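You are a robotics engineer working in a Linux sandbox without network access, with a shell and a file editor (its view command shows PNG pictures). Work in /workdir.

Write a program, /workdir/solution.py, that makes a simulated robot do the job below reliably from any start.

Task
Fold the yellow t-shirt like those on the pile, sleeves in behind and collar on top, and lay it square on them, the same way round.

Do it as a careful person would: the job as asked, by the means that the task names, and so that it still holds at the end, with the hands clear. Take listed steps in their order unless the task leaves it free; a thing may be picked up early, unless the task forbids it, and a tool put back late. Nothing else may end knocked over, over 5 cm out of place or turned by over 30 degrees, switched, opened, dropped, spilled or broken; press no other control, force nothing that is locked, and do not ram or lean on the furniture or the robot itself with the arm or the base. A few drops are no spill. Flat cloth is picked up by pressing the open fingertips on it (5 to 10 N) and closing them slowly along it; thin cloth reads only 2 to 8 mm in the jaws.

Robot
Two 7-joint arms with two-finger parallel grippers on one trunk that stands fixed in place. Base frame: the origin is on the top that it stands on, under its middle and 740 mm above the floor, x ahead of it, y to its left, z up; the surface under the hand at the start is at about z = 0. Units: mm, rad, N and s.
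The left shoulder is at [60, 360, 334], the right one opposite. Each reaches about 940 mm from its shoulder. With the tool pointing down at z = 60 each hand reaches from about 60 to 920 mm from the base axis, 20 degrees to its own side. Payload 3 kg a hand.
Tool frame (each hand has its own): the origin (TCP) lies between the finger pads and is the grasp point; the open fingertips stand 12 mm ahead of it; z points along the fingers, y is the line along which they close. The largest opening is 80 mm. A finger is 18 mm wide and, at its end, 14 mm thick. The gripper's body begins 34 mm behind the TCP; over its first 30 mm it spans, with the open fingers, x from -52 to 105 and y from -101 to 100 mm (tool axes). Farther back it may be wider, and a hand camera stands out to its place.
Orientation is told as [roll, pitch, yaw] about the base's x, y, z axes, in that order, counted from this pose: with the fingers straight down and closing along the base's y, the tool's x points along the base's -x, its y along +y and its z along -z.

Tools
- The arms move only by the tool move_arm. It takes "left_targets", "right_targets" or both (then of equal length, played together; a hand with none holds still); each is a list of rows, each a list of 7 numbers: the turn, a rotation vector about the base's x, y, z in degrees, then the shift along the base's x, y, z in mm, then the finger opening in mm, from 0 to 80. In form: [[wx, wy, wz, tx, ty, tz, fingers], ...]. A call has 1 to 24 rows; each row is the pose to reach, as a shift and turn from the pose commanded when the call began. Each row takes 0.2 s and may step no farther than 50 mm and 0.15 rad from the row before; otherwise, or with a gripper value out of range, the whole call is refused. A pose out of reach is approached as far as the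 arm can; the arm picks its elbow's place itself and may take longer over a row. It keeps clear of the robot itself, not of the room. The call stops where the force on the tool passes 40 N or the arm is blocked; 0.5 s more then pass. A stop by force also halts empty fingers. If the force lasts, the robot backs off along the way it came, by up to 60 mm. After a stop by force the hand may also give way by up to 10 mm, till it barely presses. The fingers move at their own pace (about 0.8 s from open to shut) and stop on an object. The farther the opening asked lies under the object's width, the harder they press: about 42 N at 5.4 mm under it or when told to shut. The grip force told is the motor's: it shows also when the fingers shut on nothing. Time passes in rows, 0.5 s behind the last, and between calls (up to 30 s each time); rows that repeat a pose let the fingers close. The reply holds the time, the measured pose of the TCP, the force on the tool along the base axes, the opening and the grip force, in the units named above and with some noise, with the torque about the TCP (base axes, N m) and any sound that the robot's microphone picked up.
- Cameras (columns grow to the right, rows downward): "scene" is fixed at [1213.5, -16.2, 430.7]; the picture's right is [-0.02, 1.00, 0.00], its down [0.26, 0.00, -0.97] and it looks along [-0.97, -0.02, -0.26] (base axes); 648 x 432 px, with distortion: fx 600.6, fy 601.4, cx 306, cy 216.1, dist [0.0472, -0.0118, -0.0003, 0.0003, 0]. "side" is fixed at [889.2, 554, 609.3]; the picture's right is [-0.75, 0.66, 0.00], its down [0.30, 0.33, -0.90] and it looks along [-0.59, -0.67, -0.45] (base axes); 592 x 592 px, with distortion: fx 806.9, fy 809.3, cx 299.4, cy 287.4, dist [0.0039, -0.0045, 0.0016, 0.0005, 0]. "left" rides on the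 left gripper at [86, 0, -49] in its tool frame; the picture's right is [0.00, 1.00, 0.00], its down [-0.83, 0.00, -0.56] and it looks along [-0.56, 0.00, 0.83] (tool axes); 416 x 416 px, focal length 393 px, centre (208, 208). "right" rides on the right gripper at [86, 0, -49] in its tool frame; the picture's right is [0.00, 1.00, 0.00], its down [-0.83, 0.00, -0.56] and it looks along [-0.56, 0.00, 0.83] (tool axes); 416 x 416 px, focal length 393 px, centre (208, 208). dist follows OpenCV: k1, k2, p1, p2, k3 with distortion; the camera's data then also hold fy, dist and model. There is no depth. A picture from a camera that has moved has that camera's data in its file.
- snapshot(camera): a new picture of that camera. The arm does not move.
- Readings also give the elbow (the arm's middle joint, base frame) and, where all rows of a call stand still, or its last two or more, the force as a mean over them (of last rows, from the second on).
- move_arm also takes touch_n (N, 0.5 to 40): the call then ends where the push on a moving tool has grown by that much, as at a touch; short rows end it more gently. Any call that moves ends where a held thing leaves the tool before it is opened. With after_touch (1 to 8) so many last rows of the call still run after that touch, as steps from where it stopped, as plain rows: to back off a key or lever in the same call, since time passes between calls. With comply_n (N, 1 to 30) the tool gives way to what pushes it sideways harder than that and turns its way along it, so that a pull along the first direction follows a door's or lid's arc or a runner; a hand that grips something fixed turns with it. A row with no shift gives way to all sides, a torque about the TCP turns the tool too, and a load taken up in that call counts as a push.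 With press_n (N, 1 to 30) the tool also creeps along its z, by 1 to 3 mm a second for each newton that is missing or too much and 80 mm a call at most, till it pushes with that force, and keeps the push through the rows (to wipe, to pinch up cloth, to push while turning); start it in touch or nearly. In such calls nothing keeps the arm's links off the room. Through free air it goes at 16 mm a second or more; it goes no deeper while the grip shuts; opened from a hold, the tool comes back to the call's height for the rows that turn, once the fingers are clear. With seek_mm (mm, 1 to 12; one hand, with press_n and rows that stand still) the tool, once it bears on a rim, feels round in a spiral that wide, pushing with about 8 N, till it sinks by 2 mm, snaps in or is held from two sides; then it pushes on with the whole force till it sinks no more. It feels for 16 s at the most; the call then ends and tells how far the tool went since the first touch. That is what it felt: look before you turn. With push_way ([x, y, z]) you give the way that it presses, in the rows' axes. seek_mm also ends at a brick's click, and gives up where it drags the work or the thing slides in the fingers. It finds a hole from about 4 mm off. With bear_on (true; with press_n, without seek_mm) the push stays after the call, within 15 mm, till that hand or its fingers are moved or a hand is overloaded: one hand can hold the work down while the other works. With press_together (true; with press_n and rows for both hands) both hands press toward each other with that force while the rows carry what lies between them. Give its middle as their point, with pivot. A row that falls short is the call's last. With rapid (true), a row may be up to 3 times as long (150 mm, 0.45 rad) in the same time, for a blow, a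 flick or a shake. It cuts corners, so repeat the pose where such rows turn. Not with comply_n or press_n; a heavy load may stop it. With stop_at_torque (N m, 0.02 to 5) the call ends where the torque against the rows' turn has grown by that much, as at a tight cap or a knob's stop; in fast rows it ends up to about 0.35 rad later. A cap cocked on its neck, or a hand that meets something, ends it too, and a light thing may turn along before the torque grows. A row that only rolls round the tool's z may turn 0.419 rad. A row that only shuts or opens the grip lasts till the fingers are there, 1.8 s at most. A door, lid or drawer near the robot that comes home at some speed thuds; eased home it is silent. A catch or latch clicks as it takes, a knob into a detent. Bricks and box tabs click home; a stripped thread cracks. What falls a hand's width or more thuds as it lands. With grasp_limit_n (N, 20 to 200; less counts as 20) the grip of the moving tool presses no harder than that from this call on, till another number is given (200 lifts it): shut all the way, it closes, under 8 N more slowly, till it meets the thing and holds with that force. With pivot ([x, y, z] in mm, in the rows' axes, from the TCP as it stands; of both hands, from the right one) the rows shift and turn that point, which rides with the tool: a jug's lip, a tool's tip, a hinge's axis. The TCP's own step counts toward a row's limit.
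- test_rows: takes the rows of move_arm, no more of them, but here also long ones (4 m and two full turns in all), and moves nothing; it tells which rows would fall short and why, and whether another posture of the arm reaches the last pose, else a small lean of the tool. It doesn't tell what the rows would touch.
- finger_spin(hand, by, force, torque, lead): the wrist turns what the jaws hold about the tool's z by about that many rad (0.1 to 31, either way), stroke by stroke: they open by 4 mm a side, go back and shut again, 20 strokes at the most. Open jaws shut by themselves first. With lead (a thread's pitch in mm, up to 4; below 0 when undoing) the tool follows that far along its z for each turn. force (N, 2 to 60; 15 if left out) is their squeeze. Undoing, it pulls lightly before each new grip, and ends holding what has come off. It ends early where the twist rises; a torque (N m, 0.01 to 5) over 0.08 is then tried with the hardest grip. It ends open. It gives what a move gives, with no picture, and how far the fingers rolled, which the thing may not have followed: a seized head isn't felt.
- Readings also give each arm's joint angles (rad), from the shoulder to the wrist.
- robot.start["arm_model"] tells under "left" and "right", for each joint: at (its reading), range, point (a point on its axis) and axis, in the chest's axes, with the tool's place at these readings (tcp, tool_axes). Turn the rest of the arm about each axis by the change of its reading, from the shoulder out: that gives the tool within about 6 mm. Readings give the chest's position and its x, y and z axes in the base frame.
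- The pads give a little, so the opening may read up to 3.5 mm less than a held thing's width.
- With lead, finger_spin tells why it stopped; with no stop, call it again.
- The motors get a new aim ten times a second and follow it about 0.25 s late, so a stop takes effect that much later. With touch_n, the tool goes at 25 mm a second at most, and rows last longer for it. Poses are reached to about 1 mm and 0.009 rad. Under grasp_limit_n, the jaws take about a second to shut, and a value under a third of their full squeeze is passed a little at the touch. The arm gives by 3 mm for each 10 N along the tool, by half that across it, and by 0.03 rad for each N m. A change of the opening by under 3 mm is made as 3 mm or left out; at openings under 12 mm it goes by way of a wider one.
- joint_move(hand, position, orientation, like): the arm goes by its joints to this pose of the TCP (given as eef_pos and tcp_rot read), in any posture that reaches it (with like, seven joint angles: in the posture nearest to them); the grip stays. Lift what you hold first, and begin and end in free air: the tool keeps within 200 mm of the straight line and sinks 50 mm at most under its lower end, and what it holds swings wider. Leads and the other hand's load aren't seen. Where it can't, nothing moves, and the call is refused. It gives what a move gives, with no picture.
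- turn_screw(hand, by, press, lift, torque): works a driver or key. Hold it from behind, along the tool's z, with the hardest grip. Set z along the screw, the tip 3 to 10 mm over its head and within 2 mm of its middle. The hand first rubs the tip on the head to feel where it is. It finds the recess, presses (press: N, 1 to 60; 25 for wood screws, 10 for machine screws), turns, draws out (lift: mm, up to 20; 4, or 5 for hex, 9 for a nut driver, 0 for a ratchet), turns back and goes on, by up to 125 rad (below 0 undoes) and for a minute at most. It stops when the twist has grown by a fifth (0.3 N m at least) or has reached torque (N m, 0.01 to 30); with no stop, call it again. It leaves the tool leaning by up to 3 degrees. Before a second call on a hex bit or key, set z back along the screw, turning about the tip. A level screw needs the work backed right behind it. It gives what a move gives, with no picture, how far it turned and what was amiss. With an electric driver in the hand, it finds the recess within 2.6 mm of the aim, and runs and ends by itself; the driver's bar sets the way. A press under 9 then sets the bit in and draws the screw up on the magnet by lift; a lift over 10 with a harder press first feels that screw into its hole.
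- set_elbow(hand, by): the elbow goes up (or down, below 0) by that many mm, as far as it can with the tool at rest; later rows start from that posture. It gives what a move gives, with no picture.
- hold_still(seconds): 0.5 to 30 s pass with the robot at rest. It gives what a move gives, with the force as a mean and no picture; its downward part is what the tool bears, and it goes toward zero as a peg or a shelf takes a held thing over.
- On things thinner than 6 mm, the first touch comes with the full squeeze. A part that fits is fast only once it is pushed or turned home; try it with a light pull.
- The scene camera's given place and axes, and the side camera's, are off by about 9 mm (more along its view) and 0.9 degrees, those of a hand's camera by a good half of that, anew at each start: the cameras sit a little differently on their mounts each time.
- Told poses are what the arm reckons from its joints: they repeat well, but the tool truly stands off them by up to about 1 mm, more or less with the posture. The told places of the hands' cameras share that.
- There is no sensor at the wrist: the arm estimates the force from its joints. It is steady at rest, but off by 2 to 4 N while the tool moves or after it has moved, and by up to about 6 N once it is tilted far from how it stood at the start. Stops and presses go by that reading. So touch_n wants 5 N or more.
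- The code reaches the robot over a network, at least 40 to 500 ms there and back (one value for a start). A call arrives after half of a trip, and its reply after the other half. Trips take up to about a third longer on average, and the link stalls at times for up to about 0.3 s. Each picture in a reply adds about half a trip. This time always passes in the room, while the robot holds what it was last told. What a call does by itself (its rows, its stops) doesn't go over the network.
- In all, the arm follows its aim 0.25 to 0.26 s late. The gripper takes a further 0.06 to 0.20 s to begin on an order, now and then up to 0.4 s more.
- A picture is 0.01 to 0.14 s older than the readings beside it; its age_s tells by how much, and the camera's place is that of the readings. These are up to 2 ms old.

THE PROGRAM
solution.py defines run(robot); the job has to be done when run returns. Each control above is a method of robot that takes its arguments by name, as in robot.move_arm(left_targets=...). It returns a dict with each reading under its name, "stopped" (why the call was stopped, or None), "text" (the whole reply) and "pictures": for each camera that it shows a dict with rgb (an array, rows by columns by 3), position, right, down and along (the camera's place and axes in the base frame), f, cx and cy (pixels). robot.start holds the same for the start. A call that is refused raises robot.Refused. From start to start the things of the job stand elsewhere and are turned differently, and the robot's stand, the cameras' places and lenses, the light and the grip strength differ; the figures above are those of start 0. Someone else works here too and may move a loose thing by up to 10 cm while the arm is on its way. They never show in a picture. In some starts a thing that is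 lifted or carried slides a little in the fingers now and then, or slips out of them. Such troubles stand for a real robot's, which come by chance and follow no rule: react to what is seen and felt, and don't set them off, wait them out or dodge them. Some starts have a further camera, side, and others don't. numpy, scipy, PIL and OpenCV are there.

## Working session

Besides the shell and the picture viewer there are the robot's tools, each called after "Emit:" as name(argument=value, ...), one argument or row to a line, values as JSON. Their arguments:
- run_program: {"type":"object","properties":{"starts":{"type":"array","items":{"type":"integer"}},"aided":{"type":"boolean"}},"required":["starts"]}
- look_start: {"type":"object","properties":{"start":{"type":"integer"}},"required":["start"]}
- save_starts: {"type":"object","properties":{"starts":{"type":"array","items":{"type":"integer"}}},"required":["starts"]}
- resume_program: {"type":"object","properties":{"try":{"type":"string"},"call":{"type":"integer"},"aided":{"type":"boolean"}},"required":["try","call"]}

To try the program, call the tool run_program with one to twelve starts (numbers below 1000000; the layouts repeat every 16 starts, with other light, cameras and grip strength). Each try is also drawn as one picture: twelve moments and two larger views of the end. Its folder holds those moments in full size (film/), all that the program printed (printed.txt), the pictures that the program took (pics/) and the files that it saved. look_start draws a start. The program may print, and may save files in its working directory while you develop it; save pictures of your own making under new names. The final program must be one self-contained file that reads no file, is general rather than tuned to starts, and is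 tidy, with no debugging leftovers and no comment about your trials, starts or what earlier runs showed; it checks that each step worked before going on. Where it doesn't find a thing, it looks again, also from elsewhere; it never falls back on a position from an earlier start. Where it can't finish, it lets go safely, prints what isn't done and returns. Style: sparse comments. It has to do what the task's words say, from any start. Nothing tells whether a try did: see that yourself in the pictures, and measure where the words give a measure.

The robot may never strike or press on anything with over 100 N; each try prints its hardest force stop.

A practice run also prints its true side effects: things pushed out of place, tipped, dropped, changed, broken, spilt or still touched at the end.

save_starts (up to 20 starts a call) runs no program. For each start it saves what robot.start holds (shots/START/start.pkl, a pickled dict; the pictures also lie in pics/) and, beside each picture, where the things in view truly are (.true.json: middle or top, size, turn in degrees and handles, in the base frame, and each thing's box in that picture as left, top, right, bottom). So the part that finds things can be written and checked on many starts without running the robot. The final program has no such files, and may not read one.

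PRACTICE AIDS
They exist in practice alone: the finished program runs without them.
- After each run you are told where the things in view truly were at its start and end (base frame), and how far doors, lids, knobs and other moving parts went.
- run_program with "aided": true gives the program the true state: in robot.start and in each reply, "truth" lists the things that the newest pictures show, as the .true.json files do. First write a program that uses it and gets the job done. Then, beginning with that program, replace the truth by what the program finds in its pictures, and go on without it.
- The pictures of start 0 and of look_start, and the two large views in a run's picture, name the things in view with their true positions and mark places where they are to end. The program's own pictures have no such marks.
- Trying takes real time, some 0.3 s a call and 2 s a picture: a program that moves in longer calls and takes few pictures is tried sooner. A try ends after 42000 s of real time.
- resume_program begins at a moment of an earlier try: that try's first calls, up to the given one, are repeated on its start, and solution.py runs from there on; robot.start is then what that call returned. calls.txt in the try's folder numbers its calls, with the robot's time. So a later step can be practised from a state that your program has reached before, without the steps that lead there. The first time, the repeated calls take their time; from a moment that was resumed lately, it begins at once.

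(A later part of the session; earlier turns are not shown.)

```bash
cd /workdir && ls && ls dev runs && cat dev/lib0.py dev/kin.py dev/ops.py dev/e4.py
```

```text
dev
m.py
mont.py
pics
runs
shots
solution.py
start0
view
dev:
e1.py
e2.py
e3.py
e4.py
geo.py
kin.py
lib0.py
ops.py
t1.py

runs:
002_start1
003_start7
004_start22
004_start6
005_start22
005_start38
005_start54
005_start6
006_start0
006_start16
006_start22
006_start24
006_start38
006_start54
006_start6
006_start8
007_start22
007_start38
007_start54
007_start6
007_start70
007_start86
import time, pickle
import numpy as np, cv2
from scipy.spatial.transform import Rotation as Rot, Slerp

_log = None
def log(*a):
    global _log
    if _log is None: _log = open("log.txt", "a")
    print(*a, file=_log, flush=True)
HANDS = ("left", "right")
DOWN = np.diag([-1.0, 1.0, -1.0])

def rz(a): return Rot.from_euler("z", a, degrees=True).as_matrix()
def ori(yaw, pitch=0.0, roll=0.0):
    return Rot.from_euler("xyz", [roll, pitch, yaw], degrees=True).as_matrix() @ DOWN

class Bot:
    def __init__(s, robot):
        s.r = robot; s.last = robot.start
        s.grip = {h: float(np.clip(robot.start[h + "_opening"], 0, 80)) for h in HANDS}
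        for h in HANDS:
            if robot.start[h + "_gripper_force"] > 5: s.grip[h] = 0.0
        s.n = 0
    def pose(s, h):
        return np.array(s.last[h + "_eef_pos"], float), Rot.from_euler("xyz", s.last[h + "_tcp_rot"]).as_matrix() @ DOWN
    def rows(s, h, poses):
        p0, R0 = s.pose(h)
        return [[*map(float, Rot.from_matrix(R @ R0.T).as_rotvec(degrees=True)), *map(float, p - p0), float(g)] for p, R, g in poses]
    def play(s, paths, **kw):
        n = max(len(v) for v in paths.values())
        paths = {h: list(v) + [v[-1]] * (n - len(v)) for h, v in paths.items()}
        for i in range(0, n, 24):
            t = time.time()
            s.last = s.r.move_arm(**{h + "_targets": s.rows(h, v[i:i + 24]) for h, v in paths.items()}, **kw)
            for h, v in paths.items(): s.grip[h] = v[i:i + 24][-1][2]
            err = {h[0]: round(float(np.linalg.norm(s.pose(h)[0] - v[i:i + 24][-1][0]))) for h, v in paths.items()}
            s.show(f"play {len(paths[h][i:i+24])} rows {time.time()-t:.0f}s {kw} err {err}", paths)
            if s.last["stopped"]: break
        return s.last["stopped"]
    def show(s, tag, hands=HANDS):
        l = s.last
        extra = [x for x in l["text"].split("\n") if not x.startswith(("left", "right", "chest", "time"))]
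        log(tag, "t=%.1f" % l["time"], *extra)
        for h in hands:
            log("    ", h[0], l[h + "_eef_pos"], np.round(np.degrees(l[h + "_tcp_rot"])), "F", l.get(h + "_mean force", l[h + "_wrist_force"]), "op", l[h + "_opening"], l[h + "_gripper_force"], "q", np.round(l[h + "_joint angles"], 1))
    def line(s, goals, step=45.0, turn=0.13, n=1):
        st = {h: s.pose(h) for h in goals}
        gl = {}
        for h, (p, R, g) in goals.items():
            p = st[h][0] if p is None else np.array(p, float); R = st[h][1] if R is None else R
            g = s.grip[h] if g is None else g
            gl[h] = (p, R, g)
            n = max(n, int(np.ceil(np.linalg.norm(p - st[h][0]) / step)), int(np.ceil(Rot.from_matrix(R @ st[h][1].T).magnitude() / turn)))
        out = {}
        for h, (p, R, g) in gl.items():
            rv = Rot.from_matrix(R @ st[h][1].T).as_rotvec()
            out[h] = [(st[h][0] + (p - st[h][0]) * k / n, Rot.from_rotvec(rv * k / n).as_matrix() @ st[h][1], g) for k in range(1, n + 1)]
        return out
    def go(s, goals, step=45.0, turn=0.13, n=1, **kw):
        return s.play(s.line(goals, step, turn, n), **kw)
    def snap(s, cam, name=None):
        t = time.time()
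        r = s.r.snapshot(camera=cam)
        p = r["pictures"][cam]
        s.n += 1
        name = name or f"s{s.n:02d}"
        cv2.imwrite(f"{name}_{cam}.png", p["rgb"][..., ::-1])
        pickle.dump(dict(p), open(f"{name}_{cam}.pkl", "wb"))
        for t in r.get("truth", []):
            if "yellow" in t["name"]: s.shirt = t; log("snap", name, cam, t["own_corners"], t["neck"], t["top_z"], t["lies_open"])
        return p

def truth(robot):
    t = robot.start["truth"]
    return t["things"] if isinstance(t, dict) else t

class Frame:
    def __init__(s, o, d):
        s.o = np.array(o[:2], float); s.d = np.array(d[:2], float) / np.linalg.norm(d[:2]); s.n = np.array([-s.d[1], s.d[0]])
        s.yaw = np.degrees(np.arctan2(s.d[1], s.d[0]))
    def __call__(s, u, v, z=0.0):
        return np.array([*(s.o + u * s.d + v * s.n), z])

Z = np.array([0, 0, 1.0])
def lean(R, way, deg):
    w = np.array([way[0], way[1], 0.0]); w /= np.linalg.norm(w)
    return Rot.from_rotvec(np.cross(Z, w) * np.radians(deg)).as_matrix() @ R
def tip(p, R, g): return (np.array(p, float) - 12 * R[:, 2], R, g)
def vec(deg): return np.array([np.cos(np.radians(deg)), np.sin(np.radians(deg)), 0.0])
def frame_of(sh):
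    c = np.array(sh["own_corners"]); o = (c[0] + c[1]) / 2
    return Frame(o, np.array(sh["neck"]) - o)
def startno():
    import os, re
    return int(re.search(r"start(\d+)", os.getcwd()).group(1))

class Chain:
    def __init__(s, start, hand):
        m = start["arm_model"][hand]
        c, A = np.array(start["chest position"], float), np.array(start["chest axes"], float).T
        s.at, s.range = np.array(m["at"]), np.array(m["range"])
        s.point = np.array(m["point"]) @ A.T + c
        s.axis = np.array(m["axis"]) @ A.T
        s.axis /= np.linalg.norm(s.axis, axis=1)[:, None]
        s.tcp = A @ m["tcp"] + c
        s.tool = Rot.from_matrix(A @ np.array(m["tool_axes"]).T).as_matrix()
        s.K = np.array([np.cross(np.eye(3), a) for a in s.axis]); s.KK = s.K @ s.K
    def fk(s, q):
        d = np.asarray(q) - s.at
        Rs = np.eye(3) + np.sin(d)[:, None, None] * s.K + (1 - np.cos(d))[:, None, None] * s.KK
        R, t = np.eye(3), np.zeros(3)
        pts, axes = np.empty((7, 3)), np.empty((7, 3))
        for i in range(7):
            pts[i], axes[i] = R @ s.point[i] + t, R @ s.axis[i]
            R = R @ Rs[i]
            t = pts[i] - R @ s.point[i]
        return R @ s.tcp + t, R @ s.tool, pts, axes
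    def ik(s, p, R, q, rest=None, iters=60):
        q = np.array(q, float)
        lo, hi = s.range[:, 0] + 0.03, s.range[:, 1] - 0.03
        for k in range(iters):
            p1, R1, pts, axes = s.fk(q)
            e = np.r_[(p - p1) / 300, Rot.from_matrix(R @ R1.T).as_rotvec()]
            J = np.r_[np.cross(axes, p1 - pts).T / 300, axes.T]
            Ji = J.T @ np.linalg.inv(J @ J.T + 1e-3 * np.eye(6))
            dq = Ji @ e
            if rest is not None and k < iters - 15:
                dq += (np.eye(7) - Ji @ J) @ (-0.3 * q * rest)
            elif np.linalg.norm(e) < 1e-3: break
            q = np.clip(q + dq * min(1, 0.4 / (np.abs(dq).max() + 1e-9)), lo, hi)
        return q, np.linalg.norm(e) * 300

REST = np.array([0, 0, 1, 0, 1, 0, 0.])
PARK = {"left": np.array([430, 400, 340.]), "right": np.array([430, -400, 340.])}
def posture(b, h, p, R, q7=None):
    c = b.ch[h]; best = None
    sh = c.point[0]; a = np.arctan2(p[1] - sh[1], p[0] - sh[0]) * c.axis[0][2]
    for s7 in ((-2.6, -0.8, 1.0) if q7 is None else (q7,)):
        q, e = c.ik(p, R, [a, 0.2, 0, 2.2, 0, 0.8, s7], REST, 40)
        cost = e + 0.1 * abs(q[6] - (-0.8 if q7 is None else q7))
        if best is None or cost < best[0]: best = (cost, q, e)
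    return best[1], best[2]
def fly(b, h, p, R, q7=None):
    p = np.array(p, float)
    q, e = posture(b, h, p, R, q7)
    t = time.time()
    b.last = b.r.joint_move(hand=h, position=[float(x) for x in p], orientation=[float(x) for x in Rot.from_matrix(R @ DOWN).as_euler("xyz")], like=[float(x) for x in q])
    b.show(f"fly {time.time()-t:.0f}s ik {e:.1f} {np.round(q,1)}", [h])
def park(b, h): fly(b, h, PARK[h], ori(0))
def cam_pose(target, dist, yaw, tilt=0.0):
    R = ori(yaw, 34.3 - tilt)
    along = R @ np.array([-0.564, 0, 0.826])
    return np.array(target, float) - along * dist - R @ np.array([86, 0, -49.]), R
def look(b, h, target, name, dist=540, yaw=0, tilt=0, also=()):
    fly(b, h, *cam_pose(target, dist, yaw, tilt))
    b.snap(h, name)
    for c in also: b.snap(c, name)
def setup(robot):
    b = Bot(robot); b.ch = {h: Chain(robot.start, h) for h in HANDS}
    tr = truth(robot)
    b.shirt = [t for t in tr if "yellow" in t["name"]][0]
    piles = sorted([t for t in tr if "folded" in t["name"]], key=lambda t: -t["centre"][2])
    b.pile = Frame(piles[0]["centre"], vec(piles[0]["yaw"] + 90)) if piles else None
    return b
def pinch(b, G, z0=8, press=7):
    # G: hand -> dict(E, n, yaw, w, m, roll)
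    for h, g in G.items():
        g["R"] = lean(ori(g["yaw"]), g["n"], g["roll"])
        if "side" in g: g["R"] = lean(g["R"], *g["side"])
        g["c0"] = g["E"] - g["n"] * (g["m"] - g["w"] / 2); g["c1"] = g["E"] - g["n"] * (g["m"] - g.get("t", 2))
        fly(b, h, *tip(g["c0"] + Z * 150, g["R"], 0)[:2], g.get("q7"))
    b.go({h: (None, None, g["w"]) for h, g in G.items()}, n=1)
    b.go({h: tip(g["c0"] + Z * z0, g["R"], g["w"]) for h, g in G.items()})
    paths = {}
    for h, g in G.items():
        k = max(int((x["w"] - 2) / 4.5) for x in G.values())
        paths[h] = [tip(g["c0"] + Z * z0, g["R"], g["w"])] * 4
        for i in range(1, k + 1):
            R = lean(g["R"], g["n"], g.get("more", 0) * (i / k) ** 2)
            paths[h].append(tip(g["c0"] + (g["c1"] - g["c0"]) * i / k + Z * z0, R, g["w"] * (1 - i / k)))
        paths[h] += [paths[h][-1]]
    b.play(paths, press_n=press)

def side_fold(b, F, sgn, var):
    sleeve, hem = ("left", "right") if sgn > 0 else ("right", "left")
    spec = {hem: ((28, 150), 0.0, 10), sleeve: ((var.get("su", 278), 225 - (278 - var.get("su", 278)) * 0.617), 31.7, 20)}
    G = {}
    for h, ((u, v), a, out) in spec.items():
        G[h] = dict(E=F(u, sgn * v), n=vec(F.yaw + sgn * (90 + a)), yaw=F.yaw + sgn * a, w=var["w"], m=var["m"], roll=var["roll"], a=a, out=out)
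    pinch(b, G)
    paths = {}
    N = 12
    for h, g in G.items():
        q = g["c1"][:2] - F.o; u0, v0 = q @ F.d, sgn * (q @ F.n)
        v1 = 2 * 88 - v0 + 5
        L = (v0 - v1) / 2
        paths[h] = []
        for i in range(1, N + 1):
            t = i / N
            yaw = g["yaw"] - 2 * sgn * g["a"] * t
            n = vec(F.yaw + sgn * (90 + g["a"] * (1 - 2 * t)))
            R = lean(ori(yaw), n, g["roll"] * (1 - t) - g["out"] * t)
            z = 3 + 0.85 * L * np.sin(np.pi * t) + (var["h"] - 3) * t
            paths[h].append(tip(F(u0, sgn * ((v0 + v1) / 2 + L * np.cos(np.pi * t)), z), R, 0))
    if b.play(paths): raise RuntimeError("fold stopped")
    out = {}
    for h, g in G.items():
        p, R, _ = paths[h][-1]; n = vec(F.yaw + sgn * (90 - g["a"]))
        c = p + 12 * R[:, 2]
        R0 = ori(g["yaw"] - 2 * sgn * g["a"])
        steps = var["rel"]
        out[h] = [tip(c - n * a + Z * z, lean(R0, n, -g["out"] * k), w) for a, z, k, w in steps]
    b.play(out)
    park(b, sleeve); park(b, hem)

def half_fold(b, F, var):
    if var["two"]:
        G = {"left": dict(E=F(0, var["v"]), yaw=F.yaw - 90, side=(F.n, var["apart"])), "right": dict(E=F(0, -var["v"]), yaw=F.yaw + 90, side=(-F.n, var["apart"]))}
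    else:
        G = {"right": dict(E=F(0, 0), yaw=F.yaw + 90)}
    for g in G.values(): g.update(n=vec(F.yaw + 180), w=var["w"], m=var["m"], roll=var["roll"])
    pinch(b, G, z0=14 if var["two"] else 9)
    for h in G: b.snap(h, "hp")
    paths = {}; N = 20
    for h, g in G.items():
        q = g["c1"][:2] - F.o; u0, v0 = q @ F.d, q @ F.n
        u1 = var["end"] - u0; L = (u1 - u0) / 2
        paths[h] = []
        for i in range(1, N + 1):
            t = i / N
            R = lean(g["R"], F.d, (g["roll"] + 20) * t)
            z = 3 + 0.8 * L * np.sin(np.pi * t) + 22 * t
            paths[h].append(tip(F((u0 + u1) / 2 - L * np.cos(np.pi * t), v0, z), R, 0))
    if b.play({h: v[:12] for h, v in paths.items()}): raise RuntimeError("half fold stopped")
    b.snap("side", "hmid"); b.snap("scene", "hmid")
    if b.play({h: v[12:] for h, v in paths.items()}): raise RuntimeError("half fold stopped")
    b.snap("side", "hend")
    out = {}
    for h in G:
        p, R, _ = paths[h][-1]
        out[h] = [(p + F(a, 0) - F(0, 0) + Z * z, R, 30) for a, z in [(0, 2), (8, 2), (18, 2), (28, 4), (38, 20), (40, 60), (40, 100), (40, 140)]]
    b.play(out)
    for h in G: park(b, h)


def turn_strip(b, F, goal, goal_yaw, ends, press=5, z0=16):
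    # ends: hand -> (u, yaw offset); goal: where u=200 ends
    turn = (goal_yaw - F.yaw + 180) % 360 - 180
    for h, (u, a) in ends.items():
        fly(b, h, *tip(F(u, 0, 150), ori(F.yaw + a), 0)[:2])
    b.go({h: tip(F(u, 0, z0), ori(F.yaw + a), 80) for h, (u, a) in ends.items()})
    N = int(abs(turn) / 6) + 1
    paths = {h: [tip(F(u, 0, z0), ori(F.yaw + a), 80)] * 6 for h, (u, a) in ends.items()}
    c0 = F(200, 0)
    for i in range(1, N + 1):
        t = i / N
        c = c0 + (np.array([*goal, 0]) - c0) * t; d = vec(F.yaw + turn * t)
        for h, (u, a) in ends.items():
            paths[h].append(tip(c + d * (u - 200) + Z * z0, ori(F.yaw + turn * t + a), 80))
    b.play(paths, press_n=press)
    b.go({h: (b.pose(h)[0] + Z * 135, None, 80) for h in ends})
    return Frame(c - d * 200, d)

def smooth(pts, n):
    pts = np.array(pts, float)
    s = np.r_[0, np.cumsum(np.linalg.norm(np.diff(pts[:, :2], axis=0), axis=1))]
    return np.array([np.interp(np.linspace(0, s[-1], n + 1)[1:], s, c) for c in pts.T]).T

def carry2(b, F, P, var):
    v = var["v"]; whole = var["whole"]
    edge = 387 - (v - 64) * 0.4
    sg = {"left": -1, "right": 1}
    G = {h: dict(E=F(edge, s * v), n=vec(F.yaw), yaw=F.yaw - 90 * s, w=var["w"], m=var["m"], roll=var["roll"], more=var["more"], t=3, side=(s * F.n, 4), q7=-2.6 if h == "left" else 1.0) for h, s in sg.items()}
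    pinch(b, G, z0=var["z0"], press=8)
    for h in G: b.snap(h, "cp")
    ug = edge - var["m"]
    L = ug if whole else ug - 190
    def both(c, yaw, fwd, apart=(4, 4), grip=0, v=v):
        # c: middle between the tips; yaw: way the chest faces
        d = vec(yaw); n = vec(yaw + 90)
        return {h: tip(c + s * v * n, lean(lean(ori(yaw - 90 * s), d, fwd), s * n, a), grip) for (h, s), a in zip(sg.items(), apart)}
    def run(rows, what):
        if b.play({h: [r[h] for r in rows] for h in sg}): raise RuntimeError(what + " stopped")
    H = L + 41 + 25
    N = 16 if whole else 10
    rows = []
    for i in range(1, N + 1):
        t = i / N
        x = L * (0.7 * t + 0.3 * (1 - np.cos(t * np.pi / 2))); z = (H - 4) * (0.7 * t + 0.3 * np.sin(t * np.pi / 2))
        rows.append(both(F(ug - x * 0.9, 0, 4 + z), F.yaw, (var["roll"] + var["more"]) * (1 - t)))
    run(rows, "lift")
    b.snap("side", "chang"); b.snap("scene", "chang")
    c0 = F(ug - 0.9 * L, 0, H)
    turn = (P.yaw + 180 - F.yaw) % 360
    c1 = P(90 if whole else -100, 0, H)
    N = 20; rows = []
    for i in range(1, N + 1):
        t = (1 - np.cos(np.pi * i / N)) / 2 * 0.6 + 0.4 * i / N
        rows.append(both(c0 + (c1 - c0) * t, F.yaw + turn * t, -20 * t, (4 + 21 * t, 4)))
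    run(rows + [rows[-1]] * 3, "turn")
    b.snap("side", "cover"); b.snap("scene", "cover")
    yaw = P.yaw + 180
    send = 103 - (401 - ug)
    if whole:
        pts = [(90, L + 25), (88, L + 2)] + [(88 - x, L + 2 - (np.hypot(x, 20) - 20)) for x in np.linspace(10, 180, 18)]
        rows = [both(P(s, 0, 41 + h), yaw, -20 - 15 * (i + 1) / 14, (25, 4)) for i, (s, h) in enumerate(smooth(pts, 14))]
        run(rows, "lay")
        b.snap("side", "clay1")
        s0, h0 = pts[-1]; s0 -= 2; h0 -= 22; pts = [pts[-1]]
    else:
        s0, h0 = -100, L; pts = [(-100, L + 25)]
    for t in np.linspace(0, 1, 20):
        pts.append((s0 + (send - s0) * (0.5 * t + 0.5 * np.sin(t * np.pi / 2)), 24 + (h0 - 24) * (0.5 * (1 - t) + 0.5 * np.cos(t * np.pi / 2))))
    f0 = -35 if whole else -20
    run([both(P(s, 0, 41 + h), yaw, f0 + (-25 - f0) * (i + 1) / 12, (25, 4)) for i, (s, h) in enumerate(smooth(pts, 12))], "lay")
    b.snap("side", "clay2")
    for h in G: b.snap(h, "clay2")
    rel = [(6, 1, 20, 18), (14, 1, 14, 32), (24, 0, 10, 32), (38, -2, 10, 32), (52, -2, 10, 32), (66, -2, 10, 32), (80, 2, 10, 32), (88, 30, 10, 32), (88, 70, 10, 32), (88, 110, 10, 32)]
    run([both(P(send + a, 0, 41 + 24 + z), yaw, -f, (25, 4), w) for a, z, f, w in rel], "release")
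    b.go({h: (None, None, 80) for h in HANDS})
    park(b, "left")
    look(b, "right", P(0, 0, 50), "final", 400, 0, 0, ("side",))
    look(b, "right", P(0, 0, 45), "finalb", 300, P.yaw - 90, 50) if False else None

def run(robot):
    b = setup(robot)
    F = frame_of(b.shirt)
    k = startno() // 16
    rel2 = [(6, 0, 0.7, 18), (14, -2, 0.35, 30), (22, -4, 0, 30), (34, -4, 0, 30), (46, -4, 0, 30), (58, -4, 0, 30), (66, 10, 0, 30), (66, 50, 0, 30), (66, 95, 0, 30), (66, 140, 0, 30)]
    S = dict(w=30, m=20, roll=3, h=18, rel=rel2)
    C = [dict(whole=1, v=70, w=50, m=38, roll=3, more=4, z0=14),
         dict(whole=1, v=66, w=42, m=28, roll=3, more=3, z0=14),
         dict(whole=1, v=72, w=60, m=48, roll=3, more=6, z0=14),
         dict(whole=0, v=70, w=58, m=42, roll=7, more=8, z0=22),
         dict(whole=0, v=70, w=70, m=54, roll=6, more=12, z0=22),
         dict(whole=1, v=70, w=36, m=38, roll=2, more=2, z0=14)][k]
    park(b, "left"); park(b, "right")
    side_fold(b, F, 1, S)
    b.snap("side", "f1")
    c = np.array(b.shirt["own_corners"])
    hem, sl = c[0][:2], c[3][:2]
    ang = np.arctan2(*(sl - hem)[::-1]) - np.arctan2(-80, 306)
    d = np.array([np.cos(ang), np.sin(ang)])
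    F = Frame(hem + 150 * np.array([-d[1], d[0]]), d)
    side_fold(b, F, -1, S)
    b.snap("side", "f2")
    F = Frame(np.array(b.shirt["neck"][:2]) - 385 * F.d, F.d)
    F = turn_strip(b, F, (430, 0), 90, {"right": (25, 0), "left": (345, 0)})
    park(b, "right")
    look(b, "left", F(200, 0), "f2", 540)
    park(b, "left")
    c = np.array(b.shirt["own_corners"]); hem = (c[0] + c[1])[:2] / 2; nk = np.array(b.shirt["neck"][:2])
    d = (nk - hem) / np.linalg.norm(nk - hem)
    log("strip", F.o, F.yaw, hem, nk)
    F = Frame(nk - 385 * d, d)
    if not C["whole"]:
        half_fold(b, F, dict(two=1, v=66, apart=3, w=40, m=28, roll=4, end=378, swap=1))
        b.go({h: (None, None, 80) for h in HANDS})
        look(b, "left", F(280, 0), "f3", 420)
        park(b, "left")
        F = Frame(np.array(b.shirt["neck"][:2]) - 385 * d, d)
    carry2(b, F, b.pile, C)
```

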